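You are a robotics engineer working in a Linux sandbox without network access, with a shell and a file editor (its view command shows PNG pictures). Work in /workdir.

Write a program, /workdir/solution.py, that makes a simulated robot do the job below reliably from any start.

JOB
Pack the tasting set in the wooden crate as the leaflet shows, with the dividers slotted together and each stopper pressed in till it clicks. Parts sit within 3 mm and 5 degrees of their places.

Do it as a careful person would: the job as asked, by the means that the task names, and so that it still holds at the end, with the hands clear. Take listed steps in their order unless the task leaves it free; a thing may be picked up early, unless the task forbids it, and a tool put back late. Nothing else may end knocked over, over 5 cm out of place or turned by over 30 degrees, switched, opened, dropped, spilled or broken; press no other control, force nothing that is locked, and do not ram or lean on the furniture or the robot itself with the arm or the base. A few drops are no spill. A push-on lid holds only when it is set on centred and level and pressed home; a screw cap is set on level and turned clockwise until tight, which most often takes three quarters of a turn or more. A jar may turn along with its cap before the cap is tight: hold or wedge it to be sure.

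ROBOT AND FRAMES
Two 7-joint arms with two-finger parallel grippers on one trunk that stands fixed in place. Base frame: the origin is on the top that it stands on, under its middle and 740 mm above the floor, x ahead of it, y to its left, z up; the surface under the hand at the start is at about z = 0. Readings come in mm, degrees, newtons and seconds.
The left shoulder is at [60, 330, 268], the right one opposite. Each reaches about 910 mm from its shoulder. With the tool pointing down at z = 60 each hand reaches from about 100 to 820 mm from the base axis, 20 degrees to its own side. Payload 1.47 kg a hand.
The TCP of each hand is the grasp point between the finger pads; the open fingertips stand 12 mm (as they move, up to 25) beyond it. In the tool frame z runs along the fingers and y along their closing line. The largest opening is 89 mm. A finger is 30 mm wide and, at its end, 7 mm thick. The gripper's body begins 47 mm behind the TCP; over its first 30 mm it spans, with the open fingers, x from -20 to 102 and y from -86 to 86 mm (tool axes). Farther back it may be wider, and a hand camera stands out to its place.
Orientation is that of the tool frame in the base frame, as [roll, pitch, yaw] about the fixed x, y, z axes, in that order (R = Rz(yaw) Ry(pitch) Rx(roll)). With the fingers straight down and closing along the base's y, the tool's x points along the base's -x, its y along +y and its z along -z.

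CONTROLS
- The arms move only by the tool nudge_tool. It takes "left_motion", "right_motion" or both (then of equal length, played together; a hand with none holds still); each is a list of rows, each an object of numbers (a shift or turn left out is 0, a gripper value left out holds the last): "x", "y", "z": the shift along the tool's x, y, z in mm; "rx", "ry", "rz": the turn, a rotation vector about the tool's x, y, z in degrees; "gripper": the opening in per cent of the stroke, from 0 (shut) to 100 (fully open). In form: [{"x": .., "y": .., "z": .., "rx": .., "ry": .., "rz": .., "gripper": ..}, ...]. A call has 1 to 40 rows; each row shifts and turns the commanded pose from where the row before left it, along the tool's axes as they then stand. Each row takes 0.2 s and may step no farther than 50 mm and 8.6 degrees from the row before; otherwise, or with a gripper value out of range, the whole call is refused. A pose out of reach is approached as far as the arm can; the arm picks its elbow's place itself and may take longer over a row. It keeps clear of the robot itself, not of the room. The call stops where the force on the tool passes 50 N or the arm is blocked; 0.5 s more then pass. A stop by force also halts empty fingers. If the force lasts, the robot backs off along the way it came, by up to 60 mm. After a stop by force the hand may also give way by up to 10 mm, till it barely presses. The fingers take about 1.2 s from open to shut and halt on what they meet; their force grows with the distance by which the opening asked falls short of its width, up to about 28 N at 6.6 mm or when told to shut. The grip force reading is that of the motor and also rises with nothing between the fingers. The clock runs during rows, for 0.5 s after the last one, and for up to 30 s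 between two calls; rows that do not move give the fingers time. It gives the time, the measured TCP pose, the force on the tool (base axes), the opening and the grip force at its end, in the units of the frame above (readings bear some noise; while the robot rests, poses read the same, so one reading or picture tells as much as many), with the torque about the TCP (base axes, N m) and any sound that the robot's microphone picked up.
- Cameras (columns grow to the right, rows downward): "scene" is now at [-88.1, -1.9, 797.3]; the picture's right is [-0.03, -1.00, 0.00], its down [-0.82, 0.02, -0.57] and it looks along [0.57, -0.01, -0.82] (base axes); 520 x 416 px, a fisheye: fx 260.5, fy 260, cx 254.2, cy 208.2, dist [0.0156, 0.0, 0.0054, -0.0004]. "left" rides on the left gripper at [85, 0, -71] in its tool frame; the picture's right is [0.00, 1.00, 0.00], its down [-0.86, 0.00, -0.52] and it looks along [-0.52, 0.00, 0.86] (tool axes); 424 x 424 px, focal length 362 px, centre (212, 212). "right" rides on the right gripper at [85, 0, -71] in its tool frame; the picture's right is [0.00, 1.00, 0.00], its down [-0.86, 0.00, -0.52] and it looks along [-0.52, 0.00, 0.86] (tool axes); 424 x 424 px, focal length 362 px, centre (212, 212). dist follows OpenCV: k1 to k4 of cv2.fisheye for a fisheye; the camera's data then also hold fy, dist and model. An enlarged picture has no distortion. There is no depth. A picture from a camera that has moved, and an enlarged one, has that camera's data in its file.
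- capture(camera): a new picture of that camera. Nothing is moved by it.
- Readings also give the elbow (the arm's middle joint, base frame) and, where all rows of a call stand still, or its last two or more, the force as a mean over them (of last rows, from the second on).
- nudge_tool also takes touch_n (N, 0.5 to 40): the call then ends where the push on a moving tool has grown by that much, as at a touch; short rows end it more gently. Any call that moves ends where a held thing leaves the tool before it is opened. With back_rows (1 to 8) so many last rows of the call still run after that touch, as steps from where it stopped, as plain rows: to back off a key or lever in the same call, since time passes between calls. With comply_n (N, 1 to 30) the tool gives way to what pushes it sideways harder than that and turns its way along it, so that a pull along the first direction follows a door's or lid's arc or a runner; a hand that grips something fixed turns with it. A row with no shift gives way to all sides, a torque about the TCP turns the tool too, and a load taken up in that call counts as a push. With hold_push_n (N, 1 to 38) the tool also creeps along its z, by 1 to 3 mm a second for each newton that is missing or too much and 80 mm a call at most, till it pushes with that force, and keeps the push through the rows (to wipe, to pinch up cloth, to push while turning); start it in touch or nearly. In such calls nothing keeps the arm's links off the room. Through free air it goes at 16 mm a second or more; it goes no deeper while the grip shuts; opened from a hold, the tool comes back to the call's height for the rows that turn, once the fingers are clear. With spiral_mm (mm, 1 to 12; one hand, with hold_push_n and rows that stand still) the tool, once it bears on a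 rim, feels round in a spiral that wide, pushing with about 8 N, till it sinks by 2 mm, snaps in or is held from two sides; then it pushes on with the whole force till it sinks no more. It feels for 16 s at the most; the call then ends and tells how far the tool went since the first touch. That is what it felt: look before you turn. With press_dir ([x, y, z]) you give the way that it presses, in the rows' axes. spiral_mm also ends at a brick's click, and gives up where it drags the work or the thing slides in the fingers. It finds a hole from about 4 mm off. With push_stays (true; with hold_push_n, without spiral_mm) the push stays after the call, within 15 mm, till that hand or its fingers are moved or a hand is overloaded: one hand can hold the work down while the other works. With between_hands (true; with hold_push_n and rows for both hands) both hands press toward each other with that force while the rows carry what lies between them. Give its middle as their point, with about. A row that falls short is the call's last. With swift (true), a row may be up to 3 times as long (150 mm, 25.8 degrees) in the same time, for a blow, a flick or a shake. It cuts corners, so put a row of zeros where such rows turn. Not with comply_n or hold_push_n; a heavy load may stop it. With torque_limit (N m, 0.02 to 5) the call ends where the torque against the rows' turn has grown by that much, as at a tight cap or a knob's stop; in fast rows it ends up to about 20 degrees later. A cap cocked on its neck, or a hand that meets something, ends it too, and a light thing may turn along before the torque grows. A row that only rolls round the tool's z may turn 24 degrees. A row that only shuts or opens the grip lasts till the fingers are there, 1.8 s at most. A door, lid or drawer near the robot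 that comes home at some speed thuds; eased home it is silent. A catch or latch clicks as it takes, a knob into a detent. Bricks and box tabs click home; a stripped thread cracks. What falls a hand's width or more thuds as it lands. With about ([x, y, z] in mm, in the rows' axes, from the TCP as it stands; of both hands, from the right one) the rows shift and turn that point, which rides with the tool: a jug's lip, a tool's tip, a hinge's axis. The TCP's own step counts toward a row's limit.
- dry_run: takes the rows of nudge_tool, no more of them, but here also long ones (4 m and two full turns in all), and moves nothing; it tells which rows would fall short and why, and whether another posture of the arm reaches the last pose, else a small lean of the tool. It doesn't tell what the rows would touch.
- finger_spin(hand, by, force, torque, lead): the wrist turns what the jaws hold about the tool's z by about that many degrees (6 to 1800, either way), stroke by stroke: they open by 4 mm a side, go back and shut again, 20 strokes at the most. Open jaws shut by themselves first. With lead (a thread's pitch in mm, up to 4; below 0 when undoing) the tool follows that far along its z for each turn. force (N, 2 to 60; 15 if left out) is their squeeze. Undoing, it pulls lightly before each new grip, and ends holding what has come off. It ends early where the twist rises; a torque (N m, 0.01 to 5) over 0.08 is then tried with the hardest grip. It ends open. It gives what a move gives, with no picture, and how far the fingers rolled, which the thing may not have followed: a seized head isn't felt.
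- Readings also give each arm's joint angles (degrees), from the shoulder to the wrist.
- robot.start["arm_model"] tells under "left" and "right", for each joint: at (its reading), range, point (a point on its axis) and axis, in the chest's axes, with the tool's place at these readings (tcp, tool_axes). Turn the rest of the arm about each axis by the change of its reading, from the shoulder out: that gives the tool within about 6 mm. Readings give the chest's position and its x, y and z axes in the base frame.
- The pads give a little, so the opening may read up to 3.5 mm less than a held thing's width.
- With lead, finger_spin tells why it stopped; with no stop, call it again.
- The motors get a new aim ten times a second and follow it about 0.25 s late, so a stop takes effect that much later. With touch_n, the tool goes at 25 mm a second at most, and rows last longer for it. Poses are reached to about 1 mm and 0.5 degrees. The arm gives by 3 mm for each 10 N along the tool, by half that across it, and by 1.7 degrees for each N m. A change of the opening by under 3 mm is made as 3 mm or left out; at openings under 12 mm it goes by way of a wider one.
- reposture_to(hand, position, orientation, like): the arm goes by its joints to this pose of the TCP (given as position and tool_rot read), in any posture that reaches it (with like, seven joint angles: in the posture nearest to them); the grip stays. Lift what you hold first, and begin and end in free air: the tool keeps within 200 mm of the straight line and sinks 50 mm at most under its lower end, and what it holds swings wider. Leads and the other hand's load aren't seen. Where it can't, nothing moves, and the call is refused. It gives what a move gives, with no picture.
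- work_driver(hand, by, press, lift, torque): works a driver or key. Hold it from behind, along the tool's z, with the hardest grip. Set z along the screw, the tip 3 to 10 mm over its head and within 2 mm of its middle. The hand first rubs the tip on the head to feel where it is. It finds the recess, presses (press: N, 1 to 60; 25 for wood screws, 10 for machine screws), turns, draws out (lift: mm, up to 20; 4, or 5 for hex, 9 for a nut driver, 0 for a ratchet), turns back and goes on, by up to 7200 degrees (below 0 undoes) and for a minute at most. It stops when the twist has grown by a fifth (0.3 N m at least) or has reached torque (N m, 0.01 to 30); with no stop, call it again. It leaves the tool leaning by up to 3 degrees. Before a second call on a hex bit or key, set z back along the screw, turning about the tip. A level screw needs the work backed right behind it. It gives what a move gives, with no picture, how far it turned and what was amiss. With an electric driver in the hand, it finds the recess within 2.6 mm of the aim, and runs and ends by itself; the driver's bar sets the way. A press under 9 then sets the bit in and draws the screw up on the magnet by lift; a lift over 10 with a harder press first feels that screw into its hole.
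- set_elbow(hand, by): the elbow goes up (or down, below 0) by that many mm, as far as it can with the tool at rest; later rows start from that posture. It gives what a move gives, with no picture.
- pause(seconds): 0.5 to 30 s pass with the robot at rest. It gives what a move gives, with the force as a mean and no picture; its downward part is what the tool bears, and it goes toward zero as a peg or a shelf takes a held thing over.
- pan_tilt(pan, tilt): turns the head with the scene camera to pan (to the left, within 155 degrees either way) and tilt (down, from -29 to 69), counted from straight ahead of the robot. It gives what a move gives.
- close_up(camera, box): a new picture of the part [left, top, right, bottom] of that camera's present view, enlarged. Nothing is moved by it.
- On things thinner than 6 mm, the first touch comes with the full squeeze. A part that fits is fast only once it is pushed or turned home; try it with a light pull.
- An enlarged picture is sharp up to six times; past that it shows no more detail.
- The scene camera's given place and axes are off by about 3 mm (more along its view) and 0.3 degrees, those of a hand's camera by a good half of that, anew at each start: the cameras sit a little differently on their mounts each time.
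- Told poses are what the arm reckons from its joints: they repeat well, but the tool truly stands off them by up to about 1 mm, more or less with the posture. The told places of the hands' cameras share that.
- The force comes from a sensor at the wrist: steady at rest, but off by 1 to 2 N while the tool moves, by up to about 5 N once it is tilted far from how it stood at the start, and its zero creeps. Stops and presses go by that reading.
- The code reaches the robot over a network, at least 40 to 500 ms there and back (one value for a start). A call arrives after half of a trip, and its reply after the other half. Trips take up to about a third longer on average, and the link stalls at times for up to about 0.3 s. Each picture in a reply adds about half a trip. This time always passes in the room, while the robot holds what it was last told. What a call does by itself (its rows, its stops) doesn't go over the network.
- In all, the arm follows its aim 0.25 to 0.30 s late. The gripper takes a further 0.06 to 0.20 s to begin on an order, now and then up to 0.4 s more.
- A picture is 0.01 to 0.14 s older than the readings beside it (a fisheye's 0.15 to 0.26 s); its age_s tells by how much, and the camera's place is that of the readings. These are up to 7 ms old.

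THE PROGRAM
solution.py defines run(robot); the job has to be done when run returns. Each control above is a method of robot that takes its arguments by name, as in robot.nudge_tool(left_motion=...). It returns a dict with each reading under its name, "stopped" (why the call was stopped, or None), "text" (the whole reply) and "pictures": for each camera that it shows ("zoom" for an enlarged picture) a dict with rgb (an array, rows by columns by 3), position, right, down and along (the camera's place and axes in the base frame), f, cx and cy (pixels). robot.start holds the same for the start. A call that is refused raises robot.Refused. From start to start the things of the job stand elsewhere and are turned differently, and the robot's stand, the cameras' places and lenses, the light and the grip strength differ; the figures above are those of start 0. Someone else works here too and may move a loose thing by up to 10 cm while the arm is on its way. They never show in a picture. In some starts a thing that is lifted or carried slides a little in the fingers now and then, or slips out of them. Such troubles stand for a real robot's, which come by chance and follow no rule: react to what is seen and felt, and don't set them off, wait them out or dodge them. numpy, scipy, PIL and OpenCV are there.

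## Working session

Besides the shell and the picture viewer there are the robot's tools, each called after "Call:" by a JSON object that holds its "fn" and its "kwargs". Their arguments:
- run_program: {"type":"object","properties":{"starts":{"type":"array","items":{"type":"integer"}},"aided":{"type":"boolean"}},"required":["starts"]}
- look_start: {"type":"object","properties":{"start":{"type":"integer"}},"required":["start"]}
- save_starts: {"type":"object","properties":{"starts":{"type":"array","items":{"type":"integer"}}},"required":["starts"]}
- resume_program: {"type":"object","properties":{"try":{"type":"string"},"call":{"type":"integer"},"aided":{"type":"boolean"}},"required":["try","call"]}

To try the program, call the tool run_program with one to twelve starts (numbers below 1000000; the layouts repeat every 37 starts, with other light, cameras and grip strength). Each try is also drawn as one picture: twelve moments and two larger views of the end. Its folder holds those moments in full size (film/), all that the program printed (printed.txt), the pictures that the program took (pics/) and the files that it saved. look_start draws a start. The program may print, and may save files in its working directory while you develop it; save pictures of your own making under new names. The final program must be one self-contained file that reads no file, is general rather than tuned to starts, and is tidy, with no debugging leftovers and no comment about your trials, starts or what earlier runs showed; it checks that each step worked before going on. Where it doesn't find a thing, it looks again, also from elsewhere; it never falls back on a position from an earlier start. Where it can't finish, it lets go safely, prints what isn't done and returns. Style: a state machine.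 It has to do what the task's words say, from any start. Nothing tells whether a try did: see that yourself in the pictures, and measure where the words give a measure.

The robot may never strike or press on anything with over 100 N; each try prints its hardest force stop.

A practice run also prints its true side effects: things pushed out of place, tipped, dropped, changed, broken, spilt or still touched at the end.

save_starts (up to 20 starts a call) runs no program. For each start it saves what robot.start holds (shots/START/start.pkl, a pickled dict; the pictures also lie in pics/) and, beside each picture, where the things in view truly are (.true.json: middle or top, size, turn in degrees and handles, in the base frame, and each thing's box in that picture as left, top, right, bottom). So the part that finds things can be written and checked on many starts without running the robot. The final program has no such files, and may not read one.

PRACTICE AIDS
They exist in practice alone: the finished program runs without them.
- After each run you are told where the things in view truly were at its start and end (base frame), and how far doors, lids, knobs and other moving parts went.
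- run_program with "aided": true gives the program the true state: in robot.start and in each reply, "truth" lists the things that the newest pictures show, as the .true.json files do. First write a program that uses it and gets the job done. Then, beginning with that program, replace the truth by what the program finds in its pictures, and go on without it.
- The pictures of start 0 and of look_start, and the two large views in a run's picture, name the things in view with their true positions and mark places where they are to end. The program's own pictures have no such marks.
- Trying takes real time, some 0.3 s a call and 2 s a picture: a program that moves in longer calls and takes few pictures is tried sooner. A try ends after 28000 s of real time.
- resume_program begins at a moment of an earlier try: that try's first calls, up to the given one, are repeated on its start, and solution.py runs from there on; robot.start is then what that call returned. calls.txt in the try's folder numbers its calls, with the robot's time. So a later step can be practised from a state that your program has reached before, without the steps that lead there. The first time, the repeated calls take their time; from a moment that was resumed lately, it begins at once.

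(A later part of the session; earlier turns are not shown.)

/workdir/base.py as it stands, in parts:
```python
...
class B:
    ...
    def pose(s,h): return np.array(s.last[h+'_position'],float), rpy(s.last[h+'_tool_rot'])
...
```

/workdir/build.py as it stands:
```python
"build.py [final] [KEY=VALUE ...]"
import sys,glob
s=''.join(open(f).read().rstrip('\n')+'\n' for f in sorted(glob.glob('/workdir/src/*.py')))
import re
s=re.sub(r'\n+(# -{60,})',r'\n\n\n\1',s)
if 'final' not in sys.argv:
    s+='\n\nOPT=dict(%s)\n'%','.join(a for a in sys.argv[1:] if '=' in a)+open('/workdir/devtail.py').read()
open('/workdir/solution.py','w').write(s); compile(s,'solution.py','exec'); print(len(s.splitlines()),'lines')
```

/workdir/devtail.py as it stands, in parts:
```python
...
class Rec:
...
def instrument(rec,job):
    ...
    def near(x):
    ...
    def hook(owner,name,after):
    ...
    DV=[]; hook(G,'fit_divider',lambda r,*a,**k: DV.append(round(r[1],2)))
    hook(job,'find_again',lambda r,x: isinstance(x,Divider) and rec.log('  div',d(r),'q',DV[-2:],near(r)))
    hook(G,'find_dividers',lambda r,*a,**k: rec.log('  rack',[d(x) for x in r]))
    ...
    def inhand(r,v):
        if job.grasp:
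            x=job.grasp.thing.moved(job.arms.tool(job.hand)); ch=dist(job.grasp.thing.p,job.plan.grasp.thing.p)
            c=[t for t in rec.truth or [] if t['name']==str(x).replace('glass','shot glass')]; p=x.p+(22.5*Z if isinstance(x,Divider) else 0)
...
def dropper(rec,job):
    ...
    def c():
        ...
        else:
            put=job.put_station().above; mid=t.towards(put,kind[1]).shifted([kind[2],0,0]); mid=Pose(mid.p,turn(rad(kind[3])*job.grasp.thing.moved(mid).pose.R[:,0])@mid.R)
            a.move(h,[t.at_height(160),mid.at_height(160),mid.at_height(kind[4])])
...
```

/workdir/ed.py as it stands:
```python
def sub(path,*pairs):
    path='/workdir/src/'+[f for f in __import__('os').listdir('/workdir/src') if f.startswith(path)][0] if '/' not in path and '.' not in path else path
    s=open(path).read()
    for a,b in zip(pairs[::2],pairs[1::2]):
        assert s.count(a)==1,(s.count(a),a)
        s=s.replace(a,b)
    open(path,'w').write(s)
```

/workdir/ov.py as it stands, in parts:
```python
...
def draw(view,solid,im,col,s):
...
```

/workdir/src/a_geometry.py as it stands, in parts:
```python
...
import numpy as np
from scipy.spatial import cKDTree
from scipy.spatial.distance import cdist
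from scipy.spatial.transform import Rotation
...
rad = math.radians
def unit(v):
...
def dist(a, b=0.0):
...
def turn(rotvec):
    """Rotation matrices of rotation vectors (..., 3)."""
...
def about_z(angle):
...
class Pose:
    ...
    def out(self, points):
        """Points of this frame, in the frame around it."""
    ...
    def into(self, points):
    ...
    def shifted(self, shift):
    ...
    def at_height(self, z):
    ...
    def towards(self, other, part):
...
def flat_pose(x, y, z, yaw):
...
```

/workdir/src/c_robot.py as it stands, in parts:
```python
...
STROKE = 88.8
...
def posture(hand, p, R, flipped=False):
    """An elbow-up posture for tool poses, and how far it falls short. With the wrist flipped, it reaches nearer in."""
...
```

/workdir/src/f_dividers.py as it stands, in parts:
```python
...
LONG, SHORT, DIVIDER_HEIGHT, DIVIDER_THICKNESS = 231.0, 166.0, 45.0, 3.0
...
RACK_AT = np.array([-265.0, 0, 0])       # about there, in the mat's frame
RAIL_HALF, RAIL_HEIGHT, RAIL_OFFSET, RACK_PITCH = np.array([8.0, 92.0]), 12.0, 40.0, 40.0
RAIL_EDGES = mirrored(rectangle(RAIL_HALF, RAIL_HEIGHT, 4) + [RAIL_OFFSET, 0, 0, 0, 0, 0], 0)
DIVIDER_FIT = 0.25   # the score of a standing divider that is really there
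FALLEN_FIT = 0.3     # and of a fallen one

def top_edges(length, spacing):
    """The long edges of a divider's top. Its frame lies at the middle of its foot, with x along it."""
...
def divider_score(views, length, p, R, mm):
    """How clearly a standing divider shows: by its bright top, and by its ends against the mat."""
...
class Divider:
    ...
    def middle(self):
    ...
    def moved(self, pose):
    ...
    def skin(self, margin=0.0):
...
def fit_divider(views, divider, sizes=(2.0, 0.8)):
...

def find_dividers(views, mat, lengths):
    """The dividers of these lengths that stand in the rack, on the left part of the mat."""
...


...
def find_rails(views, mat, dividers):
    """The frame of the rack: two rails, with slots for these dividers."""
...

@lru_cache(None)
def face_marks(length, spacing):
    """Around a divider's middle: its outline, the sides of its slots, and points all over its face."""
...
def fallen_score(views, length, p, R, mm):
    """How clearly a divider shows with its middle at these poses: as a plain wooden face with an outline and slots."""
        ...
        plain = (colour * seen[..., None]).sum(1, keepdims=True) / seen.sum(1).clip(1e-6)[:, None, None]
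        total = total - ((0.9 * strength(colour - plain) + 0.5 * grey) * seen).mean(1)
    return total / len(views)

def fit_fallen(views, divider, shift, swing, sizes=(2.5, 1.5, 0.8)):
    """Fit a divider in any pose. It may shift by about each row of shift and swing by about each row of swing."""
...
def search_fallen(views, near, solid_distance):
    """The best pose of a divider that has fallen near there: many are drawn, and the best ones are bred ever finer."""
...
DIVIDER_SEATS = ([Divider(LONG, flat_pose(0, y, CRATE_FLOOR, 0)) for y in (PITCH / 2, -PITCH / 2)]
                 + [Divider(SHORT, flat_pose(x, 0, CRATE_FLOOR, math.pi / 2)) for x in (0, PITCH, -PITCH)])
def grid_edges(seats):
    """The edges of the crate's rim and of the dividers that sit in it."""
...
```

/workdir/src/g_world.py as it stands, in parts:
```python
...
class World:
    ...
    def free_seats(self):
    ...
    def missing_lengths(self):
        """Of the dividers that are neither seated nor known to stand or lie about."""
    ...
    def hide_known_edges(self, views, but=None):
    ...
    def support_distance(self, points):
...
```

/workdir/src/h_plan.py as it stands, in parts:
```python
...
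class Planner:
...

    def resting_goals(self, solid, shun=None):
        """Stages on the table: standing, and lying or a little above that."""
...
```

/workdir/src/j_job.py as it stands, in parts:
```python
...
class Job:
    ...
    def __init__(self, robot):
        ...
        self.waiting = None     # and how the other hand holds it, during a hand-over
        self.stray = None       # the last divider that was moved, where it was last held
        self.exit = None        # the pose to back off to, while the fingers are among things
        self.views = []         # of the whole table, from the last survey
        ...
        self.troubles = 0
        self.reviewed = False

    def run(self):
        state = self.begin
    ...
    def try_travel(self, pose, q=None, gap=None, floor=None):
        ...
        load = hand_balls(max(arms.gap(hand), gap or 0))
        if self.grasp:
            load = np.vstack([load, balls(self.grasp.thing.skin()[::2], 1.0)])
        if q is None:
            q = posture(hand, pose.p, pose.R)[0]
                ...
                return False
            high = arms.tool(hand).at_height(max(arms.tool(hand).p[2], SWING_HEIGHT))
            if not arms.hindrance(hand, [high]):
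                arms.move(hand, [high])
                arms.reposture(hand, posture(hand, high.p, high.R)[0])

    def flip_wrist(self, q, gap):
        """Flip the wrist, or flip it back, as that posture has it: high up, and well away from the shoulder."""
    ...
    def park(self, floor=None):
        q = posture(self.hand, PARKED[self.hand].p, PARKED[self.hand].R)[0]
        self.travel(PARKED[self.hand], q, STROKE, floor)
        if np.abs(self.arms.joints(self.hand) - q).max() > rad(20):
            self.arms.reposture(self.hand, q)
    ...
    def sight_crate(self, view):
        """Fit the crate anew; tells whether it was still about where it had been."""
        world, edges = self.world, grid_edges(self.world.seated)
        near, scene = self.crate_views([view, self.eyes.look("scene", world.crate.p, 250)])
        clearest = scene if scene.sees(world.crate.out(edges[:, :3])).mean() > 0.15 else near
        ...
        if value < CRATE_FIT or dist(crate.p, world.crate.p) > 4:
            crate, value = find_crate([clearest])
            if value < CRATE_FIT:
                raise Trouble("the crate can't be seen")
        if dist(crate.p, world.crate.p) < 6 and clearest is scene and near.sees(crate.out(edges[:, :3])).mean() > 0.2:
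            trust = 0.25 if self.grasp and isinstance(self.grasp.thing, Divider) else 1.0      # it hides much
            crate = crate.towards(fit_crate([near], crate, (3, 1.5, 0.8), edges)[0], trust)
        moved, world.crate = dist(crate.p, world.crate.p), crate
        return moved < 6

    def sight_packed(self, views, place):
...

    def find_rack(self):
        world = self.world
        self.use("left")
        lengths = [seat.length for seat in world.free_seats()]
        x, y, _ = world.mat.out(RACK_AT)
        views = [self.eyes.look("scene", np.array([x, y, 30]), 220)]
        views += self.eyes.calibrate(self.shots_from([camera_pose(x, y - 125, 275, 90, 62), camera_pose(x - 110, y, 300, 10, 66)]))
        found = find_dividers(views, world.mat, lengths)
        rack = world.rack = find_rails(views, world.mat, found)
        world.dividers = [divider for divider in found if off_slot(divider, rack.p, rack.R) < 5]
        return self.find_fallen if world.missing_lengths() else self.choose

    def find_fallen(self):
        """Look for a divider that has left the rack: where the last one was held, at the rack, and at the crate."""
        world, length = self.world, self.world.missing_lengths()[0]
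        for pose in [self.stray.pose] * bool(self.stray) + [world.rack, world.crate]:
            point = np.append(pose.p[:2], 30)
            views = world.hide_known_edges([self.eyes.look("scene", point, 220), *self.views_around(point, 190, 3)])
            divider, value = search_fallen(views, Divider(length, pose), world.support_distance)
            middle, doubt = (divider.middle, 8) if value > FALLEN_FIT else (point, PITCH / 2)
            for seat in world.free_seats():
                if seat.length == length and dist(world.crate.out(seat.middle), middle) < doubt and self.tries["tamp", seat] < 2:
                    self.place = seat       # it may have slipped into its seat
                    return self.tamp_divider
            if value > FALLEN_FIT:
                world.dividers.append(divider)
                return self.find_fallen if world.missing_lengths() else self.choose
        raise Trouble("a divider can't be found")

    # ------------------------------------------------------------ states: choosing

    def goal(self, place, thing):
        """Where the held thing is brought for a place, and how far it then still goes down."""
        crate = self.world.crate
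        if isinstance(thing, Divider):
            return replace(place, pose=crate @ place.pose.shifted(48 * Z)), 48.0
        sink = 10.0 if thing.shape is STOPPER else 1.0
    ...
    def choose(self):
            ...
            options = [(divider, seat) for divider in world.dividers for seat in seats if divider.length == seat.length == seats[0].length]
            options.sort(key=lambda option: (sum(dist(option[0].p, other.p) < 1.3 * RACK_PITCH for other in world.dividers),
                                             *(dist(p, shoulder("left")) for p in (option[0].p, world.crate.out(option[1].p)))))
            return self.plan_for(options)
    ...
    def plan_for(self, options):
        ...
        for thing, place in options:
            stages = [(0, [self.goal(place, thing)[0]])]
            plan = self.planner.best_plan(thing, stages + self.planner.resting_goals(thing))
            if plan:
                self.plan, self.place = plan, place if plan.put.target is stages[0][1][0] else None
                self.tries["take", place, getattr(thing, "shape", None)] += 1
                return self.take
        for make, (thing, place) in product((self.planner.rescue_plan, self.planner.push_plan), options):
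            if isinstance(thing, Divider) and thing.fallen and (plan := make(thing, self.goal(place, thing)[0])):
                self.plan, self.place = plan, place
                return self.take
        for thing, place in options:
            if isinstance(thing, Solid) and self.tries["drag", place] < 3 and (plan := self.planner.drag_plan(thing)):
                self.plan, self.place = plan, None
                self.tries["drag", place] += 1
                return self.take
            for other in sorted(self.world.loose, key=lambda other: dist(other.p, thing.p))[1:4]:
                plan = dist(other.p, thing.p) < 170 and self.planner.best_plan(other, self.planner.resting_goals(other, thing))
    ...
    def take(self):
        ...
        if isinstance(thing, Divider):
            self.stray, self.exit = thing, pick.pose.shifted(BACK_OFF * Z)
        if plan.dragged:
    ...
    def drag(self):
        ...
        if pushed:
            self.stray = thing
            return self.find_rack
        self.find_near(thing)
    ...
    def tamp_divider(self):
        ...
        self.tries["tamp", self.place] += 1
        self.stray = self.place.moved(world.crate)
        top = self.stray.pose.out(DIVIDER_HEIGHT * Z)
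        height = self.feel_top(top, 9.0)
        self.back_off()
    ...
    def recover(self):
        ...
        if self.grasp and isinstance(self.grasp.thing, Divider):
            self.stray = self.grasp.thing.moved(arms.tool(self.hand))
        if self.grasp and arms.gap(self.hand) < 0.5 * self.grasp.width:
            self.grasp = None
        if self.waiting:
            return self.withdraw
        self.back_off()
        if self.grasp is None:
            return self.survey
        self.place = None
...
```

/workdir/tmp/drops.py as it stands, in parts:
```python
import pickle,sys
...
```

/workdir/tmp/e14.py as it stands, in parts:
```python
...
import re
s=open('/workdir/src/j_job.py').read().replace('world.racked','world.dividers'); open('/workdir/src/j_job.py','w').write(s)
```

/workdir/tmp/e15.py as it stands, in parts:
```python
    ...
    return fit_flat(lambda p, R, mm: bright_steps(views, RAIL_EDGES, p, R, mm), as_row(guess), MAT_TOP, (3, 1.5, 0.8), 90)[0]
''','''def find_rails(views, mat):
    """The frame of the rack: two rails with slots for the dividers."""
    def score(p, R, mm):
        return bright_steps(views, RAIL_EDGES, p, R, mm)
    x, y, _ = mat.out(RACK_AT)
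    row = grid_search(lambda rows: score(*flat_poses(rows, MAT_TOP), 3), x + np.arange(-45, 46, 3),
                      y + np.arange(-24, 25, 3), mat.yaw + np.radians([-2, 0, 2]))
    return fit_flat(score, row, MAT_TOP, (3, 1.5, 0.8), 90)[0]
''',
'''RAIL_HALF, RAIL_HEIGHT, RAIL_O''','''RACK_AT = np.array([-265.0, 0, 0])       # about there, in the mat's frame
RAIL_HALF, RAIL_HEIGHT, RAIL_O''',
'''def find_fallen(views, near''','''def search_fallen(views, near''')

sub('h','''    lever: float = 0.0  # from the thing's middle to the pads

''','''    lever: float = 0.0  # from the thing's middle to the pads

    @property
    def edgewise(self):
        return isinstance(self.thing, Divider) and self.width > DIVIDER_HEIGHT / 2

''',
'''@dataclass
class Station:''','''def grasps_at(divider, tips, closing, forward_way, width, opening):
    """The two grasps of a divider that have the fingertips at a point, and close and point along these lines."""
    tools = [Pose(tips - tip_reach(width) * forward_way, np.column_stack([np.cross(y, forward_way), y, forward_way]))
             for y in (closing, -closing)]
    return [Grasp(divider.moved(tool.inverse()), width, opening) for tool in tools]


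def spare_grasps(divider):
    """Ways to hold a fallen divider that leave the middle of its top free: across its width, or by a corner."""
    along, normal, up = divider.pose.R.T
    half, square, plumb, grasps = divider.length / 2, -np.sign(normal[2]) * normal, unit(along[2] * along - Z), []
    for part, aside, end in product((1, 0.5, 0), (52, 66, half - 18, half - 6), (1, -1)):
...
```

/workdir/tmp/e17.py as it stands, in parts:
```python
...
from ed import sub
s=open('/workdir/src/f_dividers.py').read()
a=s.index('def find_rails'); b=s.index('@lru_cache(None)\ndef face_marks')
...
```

```bash
cd /workdir && python3 - <<'EOF'
exec(open('/workdir/tmp/t16.py').read())
def fallen(L,mid,tilt,along):
    x=unit(np.array(along,float)); y=unit(np.cross(Z,x)); R0=np.column_stack([x,y,np.cross(x,y)]); return [Divider(L,Pose(np.array(mid,float)-22.5*R[:,2],R),True) for R in (R0@turn(rad(s*tilt)*X) for s in (1,-1))]
c=CASES['start17@464']; vs=develop(c); w=world(c); w.dividers=[Divider(t['size'][0],flat_pose(*t['centre'][:2],9,rad(t['yaw']))) for t in c['truth'] if 'divider' in t['name'] and t['tilt']<10 and t['centre'][2]<35]
print([(str(d),d.p) for d in w.dividers]); w.hide_known_edges(vs)
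d,q=max((fit_fallen(vs,d,3*np.eye(3),d.pose.R.T*[[.15],[.03],[.03]]) for d in fallen(LONG,(412,181,73),15,(0,-.93,.37))),key=lambda f:f[1])
print(d.middle,q,[fallen_score(vs,LONG,d.middle[None],d.pose.R[None],mm).round(2).tolist() for mm in (8,6,4,2.5,1.5)],w.support_distance(d.skin()).min())
Image.fromarray(np.hstack([cv2.resize(draw(v,Pose(d.middle,d.pose.R).out(face_marks(LONG,6)[0][:,:3])),(380,380),interpolation=cv2.INTER_AREA) for v in vs])).save('/workdir/tmp/m.png')
EOF
```

```text
[('short divider', array([285., 290.,   9.])), ('short divider', array([325., 290.,   9.])), ('short divider', array([365., 290.,   9.]))]
[411.8 180.7  73.5] 0.3688605 [[0.14000000059604645], [0.14000000059604645], [0.1599999964237213], [0.3700000047683716], [0.3700000047683716]] -0.4083987189891687
```

View /workdir/tmp/m.png

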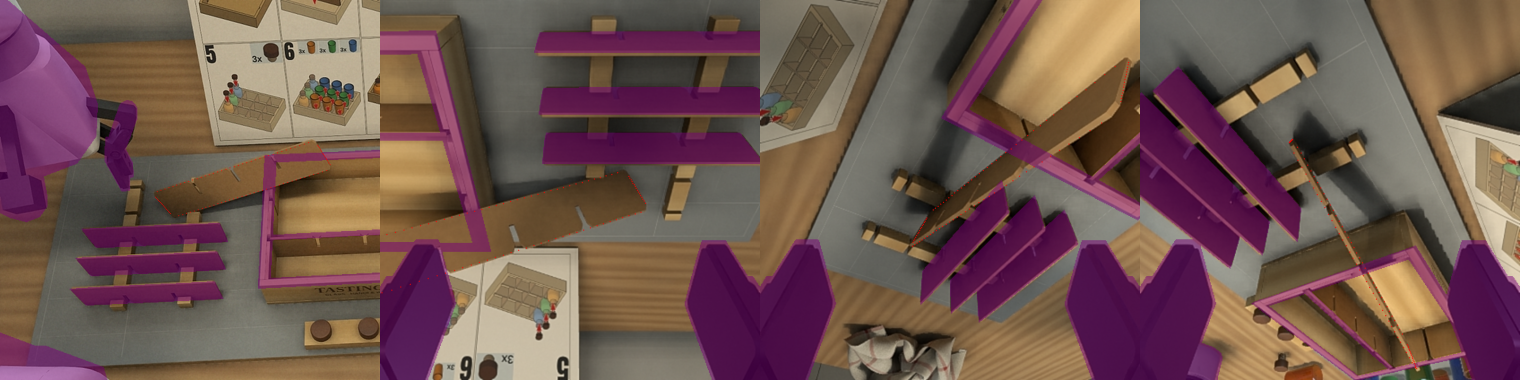

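```bash
cd /workdir && sed -i 's/(0.9 \* strength(colour - plain)/(0.6 * strength(colour - plain)/' src/f_dividers.py && OMP_NUM_THREADS=1 python3 tmp/t17.py 0 | cut -c1-100; python3 - <<'EOF'
exec(open('/workdir/tmp/t16.py').read())
for n in ('start17@198','start19@405','start19@333','start8@396','start1@565','start15@209','start17@464'):
    c=CASES[n]; vs=develop(c); w=world(c)
    for sel in (vs[:1],vs):
        out=[]
        for s in DIVIDER_SEATS:
            P=w.crate@s.pose; off=np.arange(-2,2.1,.5)[:,None]*P.R[:,1]
            e=top_edges(s.length,6); seen=np.mean([v.sees(P.out(e[:,:3])) for v in sel])
            out.append('%s%.2f'%('*' if s in w.seated else ' ',bright_steps(sel,e,P.p+off,np.tile(P.R,(9,1,1)),1.5).max()/max(seen,.3)))
        print(n,len(sel),out)
EOF
```

```text
start1@217 err 2.4 tilt 69/70 q0.87 sees 0.70 7s   NEG [399. 299.  48.] q0.25
start1@255 err 3.7 tilt 70/73 q0.78 sees 0.75 7s   NEG [400. 353.  46.] q0.25
start1@565 err 1.2 tilt 13/12 q0.66 sees 0.78 7s   NEG [329.   8.  33.] q0.52
start15@209 err 1.9 tilt 58/58 q0.86 sees 0.66 8s   NEG [268.  29.  64.] q0.31
start17@198   NEG [313.  22.  16.] q0.44
start17@464 err 1.3 tilt 29/29 q0.52 sees 0.87 7s   NEG [380. 267.  54.] q0.34
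start17@570 err 1.7 tilt 119/28 q0.30 sees 0.81 7s   NEG [396. 260.  41.] q0.23
start19@333 err 0.8 tilt 90/90 q1.07 sees 0.76 6s   NEG [363.  89.  39.] q0.43
start19@405 err 0.8 tilt 90/90 q1.12 sees 0.66 6s   NEG [379.  45.  70.] q0.36
start19@484 err 0.8 tilt 90/90 q1.10 sees 0.66 6s   NEG [378.  45.  69.] q0.36
start6@302 err 1.9 tilt 69/72 q0.93 sees 0.72 8s   NEG [363. 411.  34.] q0.22
start6@344 err 2.3 tilt 66/73 q0.89 sees 0.66 7s   NEG [476. 453.  14.] q0.19
start7@269 err 1.9 tilt 54/56 q0.73 sees 0.82 6s   NEG [528. 474.  13.] q0.25
start8@319 err 3.4 tilt 51/50 q1.10 sees 0.80 5s   NEG [354. 342.  36.] q0.50
start8@396 err 2.9 tilt 59/51 q0.56 sees 0.30 4s   NEG [378. 154.  68.] q0.41
start8@483 err 2.4 tilt 69/72 q0.49 sees 0.27 5s   NEG [378. 154.  68.] q0.38
start17@198 1 [' 0.11', '*0.42', ' 0.09', ' 0.08', ' 0.10']
start17@198 4 [' 0.15', '*0.41', ' 0.05', ' 0.06', ' 0.12']
start19@405 1 ['*0.67', '*0.58', '*0.74', ' 0.12', '*0.70']
start19@405 4 ['*0.61', '*0.51', '*0.66', ' 0.11', '*0.66']
start19@333 1 ['*0.66', '*0.57', ' 0.12', ' 0.11', '*0.70']
start19@333 4 ['*0.60', '*0.47', ' 0.07', ' 0.11', '*0.65']
start8@396 1 ['*0.64', '*0.63', ' 0.09', ' 0.13', '*0.77']
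start8@396 4 ['*0.52', '*0.52', ' 0.07', ' 0.08', '*0.62']
start1@565 1 [' 0.09', ' 0.09', ' 0.06', ' 0.06', ' 0.06']
start1@565 4 [' 0.14', ' 0.12', ' 0.05', ' 0.07', ' 0.11']
start15@209 1 [' 0.16', ' 0.06', ' 0.04', ' 0.03', ' 0.04']
start15@209 4 [' 0.14', ' 0.12', ' 0.05', ' 0.08', ' 0.04']
start17@464 1 [' 0.20', '*0.46', ' 0.09', ' 0.00', ' 0.10']
start17@464 4 [' 0.16', '*0.52', ' 0.07', ' 0.08', ' 0.07']
```

```bash
cd /workdir && cat > tmp/e21.py <<'EOF'
import sys; sys.path.insert(0,'/workdir')
from ed import sub
s=open('/workdir/src/f_dividers.py').read()
a=s.index('def find_dividers'); b=s.index('@lru_cache(None)\ndef face_marks')
s=s[:a]+'''def find_rails(views, mat):
    """The frame of the rack, from its two rails and the tops of the dividers in its slots."""
    tops = np.vstack([top_edges(SHORT, 16) + [0, slot, 0, 0, 0, 0] for slot in RACK_SLOTS])

    def score(p, R, mm):
        return bright_steps(views, RAIL_EDGES, p, R, mm) + 1.5 * bright_steps(views, tops, p, R, min(mm, 2))
    x, y, _ = mat.out(RACK_AT)
    row = grid_search(lambda rows: score(*flat_poses(rows, MAT_TOP), 3), x + np.arange(-45, 46, 1.5),
                      y + np.arange(-24, 25, 3), mat.yaw + np.radians([-1.5, 0, 1.5]))
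    return fit_flat(score, row, MAT_TOP, (3, 1.5, 0.8), 90)[0]


def fit_in_slot(views, rack, slot, length):
    """The divider of this length that fits best in a slot of the rack, and its score."""
    along, across, _ = grid_search(lambda rows: divider_score(views, length, rack.out(rows), np.tile(rack.R, (len(rows), 1, 1)), 3),
                                   np.arange(-60, 61, 3.0), slot + np.arange(-4.5, 5, 1.5), [0.0])
    divider, value = fit_divider(views, Divider(length, rack @ flat_pose(along, across, 0, 0)))
    return divider, value * (abs(rack.into(divider.p)[1] - slot) < 7)


def find_dividers(views, rack, lengths):
    """Those of the dividers of these lengths that stand in the rack."""
    fits = [{length: fit_in_slot(views, rack, slot, length) for length in set(lengths)} for slot in RACK_SLOTS]
    gains = np.array([[fit[length][1] - DIVIDER_FIT for length in lengths] for fit in fits]).clip(0)
    return [fits[i][lengths[k]][0] for i, k in zip(*linear_sum_assignment(gains, maximize=True)) if gains[i, k] > 0]


def shows_seated(view, divider):
    """Whether the top of a divider shows where it is when seated."""
    p = divider.p + np.arange(-2, 2.1, 0.5)[:, None] * divider.pose.R[:, 1]
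    return bright_steps([view], top_edges(divider.length, 6), p, np.tile(divider.pose.R, (len(p), 1, 1)), 1.5).max() > 0.3


'''+s[b:]
s=s.replace('RAIL_HALF, RAIL_HEIGHT, RAIL_OFFSET, RACK_PITCH = np.array([8.0, 92.0]), 12.0, 40.0, 40.0\n','RAIL_HALF, RAIL_HEIGHT, RAIL_OFFSET, RACK_PITCH = np.array([8.0, 92.0]), 12.0, 40.0, 40.0\nRACK_SLOTS = RACK_PITCH * np.arange(-2, 3)\n')
open('/workdir/src/f_dividers.py','w').write(s)
sub('a','from scipy.spatial import cKDTree\n','from scipy.optimize import linear_sum_assignment\nfrom scipy.spatial import cKDTree\n')
EOF
python3 tmp/e21.py; python3 - <<'EOF'
exec(open('/workdir/tmp/t16.py').read())
for n in ('start15@209','start6@302','start6@344','start1@217','start1@255','start1@565','start8@319','start8@396','start8@483','start7@269','start19@333','start19@405','start17@464'):
    c=CASES[n]; vs=develop(c,'rackshots'); w=world(c); t=time.time(); r=find_rails(vs,w.mat)
    F=[[fit_in_slot(vs,r,s,L) for L in (LONG,SHORT)] for s in RACK_SLOTS]
    T={round(r.into(t['centre'])[1]/40)+2:t['name'][0] for t in c['truth'] if 'divider' in t['name'] and t['tilt']<10 and t['centre'][2]<35}
    print(n[5:],(r.p-w.rack.p)[:2],['%s %.2f/%.2f'%(T.get(i,'-'),f[0][1],f[1][1]) for i,f in enumerate(F)],'%.1fs'%(time.time()-t))
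EOF
```

```text
15@209 [0.  0.1] ['s 0.37/0.51', 's 0.40/0.55', 's 0.37/0.54', 'l 0.25/0.31', '- 0.00/0.00'] 1.0s
6@302 [0.2 0.1] ['s 0.32/0.43', 's 0.37/0.51', 's 0.42/0.59', 'l 0.33/0.34', '- 0.00/0.00'] 0.9s
6@344 [0.2 0.1] ['s 0.32/0.43', 's 0.38/0.54', 's 0.40/0.58', 'l 0.33/0.36', '- 0.00/0.00'] 0.9s
1@217 [ 0.  -0.1] ['s 0.32/0.46', 's 0.35/0.49', 's 0.35/0.50', 'l 0.36/0.36', '- 0.00/0.00'] 0.9s
1@255 [ 0.  -0.2] ['s 0.32/0.46', 's 0.36/0.50', 's 0.36/0.51', 'l 0.36/0.37', '- 0.00/0.00'] 0.8s
1@565 [-0.  -0.3] ['s 0.33/0.47', 's 0.35/0.50', 's 0.36/0.51', 'l 0.37/0.39', '- 0.00/0.00'] 0.9s
8@319 [ 0.7 -0.3] ['- 0.11/0.13', 's 0.36/0.46', 's 0.33/0.47', '- 0.00/0.07', '- 0.00/0.00'] 0.7s
8@396 [ 0.2 -0.5] ['- 0.11/0.12', 's 0.32/0.44', '- 0.00/0.08', '- 0.00/0.07', '- 0.00/0.00'] 0.8s
8@483 [0.6 0. ] ['- 0.11/0.13', 's 0.30/0.41', '- 0.00/0.08', '- 0.00/0.07', '- 0.00/0.00'] 0.8s
7@269 [ 0.1 -0. ] ['s 0.27/0.38', 's 0.32/0.44', 's 0.29/0.39', '- 0.00/0.00', '- 0.00/0.00'] 0.8s
19@333 [ 0.1 -0.1] ['- 0.11/0.10', '- 0.12/0.10', 's 0.36/0.52', '- 0.00/0.12', '- 0.00/0.00'] 0.8s
19@405 [ 0.4 -0.1] ['- 0.10/0.10', '- 0.10/0.00', '- 0.10/0.10', '- 0.08/0.12', '- 0.00/0.00'] 0.8s
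17@464 [-0.1 -0.2] ['s 0.38/0.52', 's 0.39/0.56', 's 0.36/0.52', '- 0.08/0.12', '- 0.00/0.00'] 0.9s
```

```bash
cd /workdir && cat > tmp/e22.py <<'EOF'
import sys; sys.path.insert(0,'/workdir')
from ed import sub
sub('f','DIVIDER_FIT = 0.25 ','DIVIDER_FIT = 0.2  ','''FALLEN_FIT = 0.3     # and of a fallen one''','''FALLEN_FIT = 0.3     # and of a fallen one; twice that leaves no doubt''',
'''    """Those of the dividers of these lengths that stand in the rack."""''','''    """Those of the dividers of these lengths that stand in the rack. A long one also fits as a short one, so it gets a lead."""''',
'fit[length][1] - DIVIDER_FIT for length','fit[length][1] + 0.06 * (length == LONG) - DIVIDER_FIT for length')
s=open('/workdir/src/j_job.py').read()
a=s.index('    def find_rack(self)'); b=s.index('    # ------------------------------------------------------------ states: choosing')
s=s[:a]+'''    def find_rack(self):
        """Find the dividers in the rack. One that is missing there may have slipped into its seat."""
        world = self.world
        self.use("left")
        x, y, _ = world.mat.out(RACK_AT)
        views = [self.eyes.look("scene", np.array([x, y, 30]), 220)]
        views += self.eyes.calibrate(self.shots_from([camera_pose(x, y - 125, 275, 90, 62), camera_pose(x - 110, y, 300, 10, 66)]))
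        world.rack = find_rails(views, world.mat)
        world.dividers = find_dividers(views, world.rack, [seat.length for seat in world.free_seats()])
        if not world.missing_lengths():
            return self.choose
        self.park()
        view = self.eyes.look("scene", world.crate.p, 220)
        for seat in world.free_seats():
            if shows_seated(view, seat.moved(world.crate)) and self.tries["tamp", seat] < 3:
                self.place = seat
                return self.tamp_divider
        return self.find_fallen

    def find_fallen(self):
        """Look for a divider that has left the rack: where one was last lost or seen, at the rack, and at the crate."""
        world, length, searched, fits = self.world, self.world.missing_lengths()[0], [], []
        for pose in [stray.pose for stray in self.strays[:-4:-1]] + [world.rack, world.crate]:
            point = np.append(pose.p[:2], 30)
            if all(dist(point, other) > 60 for other in searched) and all(value < 2 * FALLEN_FIT for _, value in fits):
                views = world.hide_known_edges([self.eyes.look("scene", point, 220), *self.views_around(point, 190, 3)])
                fits.append(search_fallen(views, Divider(length, pose), world.support_distance))
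                searched.append(point)
        divider, value = max(fits, key=lambda fit: fit[1])
        if value < FALLEN_FIT:
            raise Trouble("a divider can't be found")
        world.dividers.append(divider)
        self.strays.append(divider)
        return self.choose

'''+s[b:]
open('/workdir/src/j_job.py','w').write(s)
sub('j','''        self.stray = None       # the last divider that was moved, where it was last held
''','''        self.strays = []        # dividers, where they were lost or found fallen
''','self.stray, self.exit = thing, pick.pose.shifted(BACK_OFF * Z)','self.exit = pick.pose.shifted(BACK_OFF * Z)',
'self.stray = thing\n','self.strays.append(thing)\n',
'''        self.stray = self.place.moved(world.crate)
        top = self.stray.pose.out(DIVIDER_HEIGHT * Z)
''','''        top = world.crate.out(self.place.pose.out(DIVIDER_HEIGHT * Z))
''','self.stray = self.grasp.thing.moved(arms.tool(self.hand))','self.strays.append(self.grasp.thing.moved(arms.tool(self.hand)))',
'''            options.sort(key=lambda option: (sum(dist(option[0].p, other.p) < 1.3 * RACK_PITCH for other in world.dividers),
''','''            options.sort(key=lambda option: (not option[0].fallen,
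                                             sum(dist(option[0].p, other.p) < 1.3 * RACK_PITCH for other in world.dividers),
''',
'''            plan = self.planner.best_plan(thing, stages + self.planner.resting_goals(thing))
            if plan:
                self.plan, self.place = plan, place if plan.put.target is stages[0][1][0] else None
                self.tries["take", place, getattr(thing, "shape", None)] += 1
                return self.take
        for make, (thing, place) in product((self.planner.rescue_plan, self.planner.push_plan), options):
            if isinstance(thing, Divider) and thing.fallen and (plan := make(thing, self.goal(place, thing)[0])):
                self.plan, self.place = plan, place
                return self.take
        for thing, place in options:
            if isinstance(thing, Solid) and self.tries["drag", place] < 3 and (plan := self.planner.drag_plan(thing)):
                self.plan, self.place = plan, None
                self.tries["drag", place] += 1
                return self.take
''','''            plan = self.planner.best_plan(thing, [(0, [goal])] + self.planner.resting_goals(thing))
            if plan is None and isinstance(thing, Divider) and thing.fallen:
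                plan = self.planner.rescue_plan(thing, goal)
            if plan:
                self.plan, self.place = plan, place if plan.put.target is goal else None
                self.tries["take", place, getattr(thing, "shape", None)] += 1
                return self.take
        for thing, place in options:
            if self.tries["drag", place] < 3:
                self.plan, self.place = self.planner.shift_plan(thing, self.goal(place, thing)[0]), None
                if self.plan:
                    self.tries["drag", place] += 1
                    return self.take
        for thing, place in options:
''','''            stages = [(0, [self.goal(place, thing)[0]])]
''','''            goal = self.goal(place, thing)[0]
''',
'''            high = arms.tool(hand).at_height(max(arms.tool(hand).p[2], SWING_HEIGHT))
            if not arms.hindrance(hand, [high]):
                arms.move(hand, [high])
                arms.reposture(hand, posture(hand, high.p, high.R)[0])
''','''            high = arms.tool(hand).at_height(max(arms.tool(hand).p[2], SWING_HEIGHT))
            if not arms.hindrance(hand, [high]):
                arms.move(hand, [high])
            if arms.tool(hand).p[2] > 0.5 * SWING_HEIGHT:
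                arms.reposture(hand, posture(hand, high.p, high.R)[0])
''',
'''        q = posture(self.hand, PARKED[self.hand].p, PARKED[self.hand].R)[0]
        self.travel(PARKED[self.hand], q, STROKE, floor)
''','''        q = posture(self.hand, PARKED[self.hand].p, PARKED[self.hand].R)[0]
        self.travel(PARKED[self.hand], q, None if self.grasp else STROKE, floor)
''',
'''        """Fit the crate anew; tells whether it was still about where it had been."""
        world, edges = self.world, grid_edges(self.world.seated)
''','''        """Fit the crate anew; tells whether it is where it was. If it seems not to be, the arm makes way for a clear look."""
        world, edges = self.world, grid_edges(self.world.seated)
''',
'''            crate, value = find_crate([clearest])
            if value < CRATE_FIT:
                raise Trouble("the crate can't be seen")
        if dist(crate.p, world.crate.p) < 6 and clearest is scene and near.sees(crate.out(edges[:, :3])).mean() > 0.2:
            trust = 0.25 if self.grasp and isinstance(self.grasp.thing, Divider) else 1.0      # it hides much
            crate = crate.towards(fit_crate([near], crate, (3, 1.5, 0.8), edges)[0], trust)
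        moved, world.crate = dist(crate.p, world.crate.p), crate
        return moved < 6
''','''            if self.crate_doubted:      # a clear look has only just confirmed it
                self.crate_doubted = False
                return True
            self.park(RIM + 2 * BOTTLE.half)
            crate, value = find_crate([self.eyes.look("scene", world.crate.p, 300)])
            if value < CRATE_FIT:
                raise Trouble("the crate can't be seen")
            self.crate_doubted, world.crate = dist(crate.p, world.crate.p) < 3, crate
            return False
        if clearest is scene and near.sees(crate.out(edges[:, :3])).mean() > 0.2:
            trust = 0.25 if self.grasp and isinstance(self.grasp.thing, Divider) else 1.0      # it hides much
            crate = crate.towards(fit_crate([near], crate, (3, 1.5, 0.8), edges)[0], trust)
        self.crate_doubted, world.crate = False, crate
        return True
''','''        self.reviewed = False

    def run''','''        self.reviewed = self.crate_doubted = False

    def run''')
sub('h','''    def resting_goals(self''','''    def shift_plan(self, thing, goal):
        """A way to shift a thing that can't be lifted where it lies, if there is one."""
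        if isinstance(thing, Solid):
            return self.drag_plan(thing)
        return self.push_plan(thing, goal) if thing.fallen else None

    def resting_goals(self''')
EOF
python3 tmp/e22.py; grep -h "sight_crate\|find_crate" runs/027*/log.txt | awk '{print $2,$3}' | sort | uniq -c; grep -h "crate find_crate" runs/02[67]*/log.txt | cut -c1-100 | awk -F/ '$1>40' | head -40
```

```text
     23 crate find_crate
    260 crate sight_crate
380/701   crate find_crate [366.8  28.4] -89.9 q0.67 [array([366.,  30.])]
827/1392   crate find_crate [367.3  29. ] -90.0 q0.66 [array([366.,  31.])]
1097/1818   crate find_crate [367.5  29. ] -90.0 q0.65 [array([366.,  31.])]
186/326   crate find_crate [367.9 128.8] -90.2 q0.64 [array([366., 130.])]
256/459   crate find_crate [367.9 128.9] -90.1 q0.64 [array([366., 130.])]
328/595   crate find_crate [367.9 128.9] -90.1 q0.64 [array([366., 130.])]
399/730   crate find_crate [368.  128.9] -90.2 q0.64 [array([366., 130.])]
470/865   crate find_crate [367.9 128.9] -90.2 q0.64 [array([366., 130.])]
545/1004   crate find_crate [367.9 128.9] -90.2 q0.64 [array([366., 130.])]
617/1139   crate find_crate [368.  128.9] -90.1 q0.64 [array([366., 130.])]
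688/1274   crate find_crate [368.  128.9] -90.1 q0.64 [array([366., 130.])]
573/996   crate find_crate [364.4  79.9] -89.9 q0.69 [array([365.,  81.])]
617/1008   crate find_crate [365.6  80.1] -89.9 q0.69 [array([366.,  80.])]
866/1301   crate find_crate [316.6  81.2] -89.8 q0.70 [array([316.,  81.])]
422/806   crate find_crate [364.3 130.2] -90.0 q0.69 [array([365., 130.])]
709/1063   crate find_crate [316.8  79.5] -90.1 q0.66 [array([317.,  80.])]
958/1394   crate find_crate [317.1  79.5] -90.1 q0.65 [array([317.,  80.])]
531/983   crate find_crate [317.5 -19.3] -89.8 q0.66 [array([316., -20.])]
575/1065   crate find_crate [317.5 -19.3] -89.8 q0.66 [array([316., -20.])]
617/1144   crate find_crate [317.5 -19.3] -89.8 q0.66 [array([316., -20.])]
659/1225   crate find_crate [317.5 -19.4] -89.8 q0.66 [array([316., -20.])]
932/1696   crate find_crate [317.7 -18.9] -89.9 q0.66 [array([316., -20.])]
1096/1996   crate find_crate [317.8 -18.9] -89.8 q0.66 [array([317., -20.])]
1178/2132   crate find_crate [317.7 -18.9] -89.9 q0.66 [array([317., -20.])]
672/1022   crate find_crate [368.   30.7] -90.2 q0.64 [array([367.,  31.])]
755/1142   crate find_crate [368.   30.7] -90.2 q0.64 [array([367.,  31.])]
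885/1273   crate find_crate [366.9  28.4] -90.2 q0.67 [array([366.,  30.])]
503/865   crate find_crate [365.4  80. ] -90.1 q0.69 [array([365.,  80.])]
```

```bash
cd /workdir && python3 - <<'EOF'
from ed import sub
sub('j','''        try:
            if self.grasp:
''','''        try:
            if self.waiting:
                self.withdraw()
            if self.grasp:
''')
s=open('/workdir/devtail.py').read()
s=s.replace("mid=Pose(mid.p,turn(rad(kind[3])*job.grasp.thing.moved(mid).pose.R[:,0])@mid.R)","mid=Pose(mid.p,about_z(rad(kind[5] if len(kind)>5 else 0))@turn(rad(kind[3])*job.grasp.thing.moved(mid).pose.R[:,0])@mid.R)")
s=s.replace("hook(job,'find_again',lambda r,x: isinstance(x,Divider) and","hook(job,'find_again',lambda r,x: isinstance(x,Divider) and not x.fallen and")
s=s.replace("        if job.grasp:\n            x=job","        if job.grasp and not job.grasp.edgewise:\n            x=job")
open('/workdir/devtail.py','w').write(s)
EOF
python3 tmp/drops.py "{1:(1,('rack',42,6,25)),8:(3,('rack',12,25,10)),15:(1,('mid',0.5,0,10,130)),17:(1,('mid',1.0,28,25,125,12)),18:(3,('mid',1.0,15,15,120)),19:(4,('mid',0.6,0,10,140)),20:(3,('rack',-38,6,-25)),22:(1,('mid',1.0,0,3,130))}" > tmp/opt.txt; python3 build.py most=4 "$(cat tmp/opt.txt)"
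```

```text
2745 lines
```

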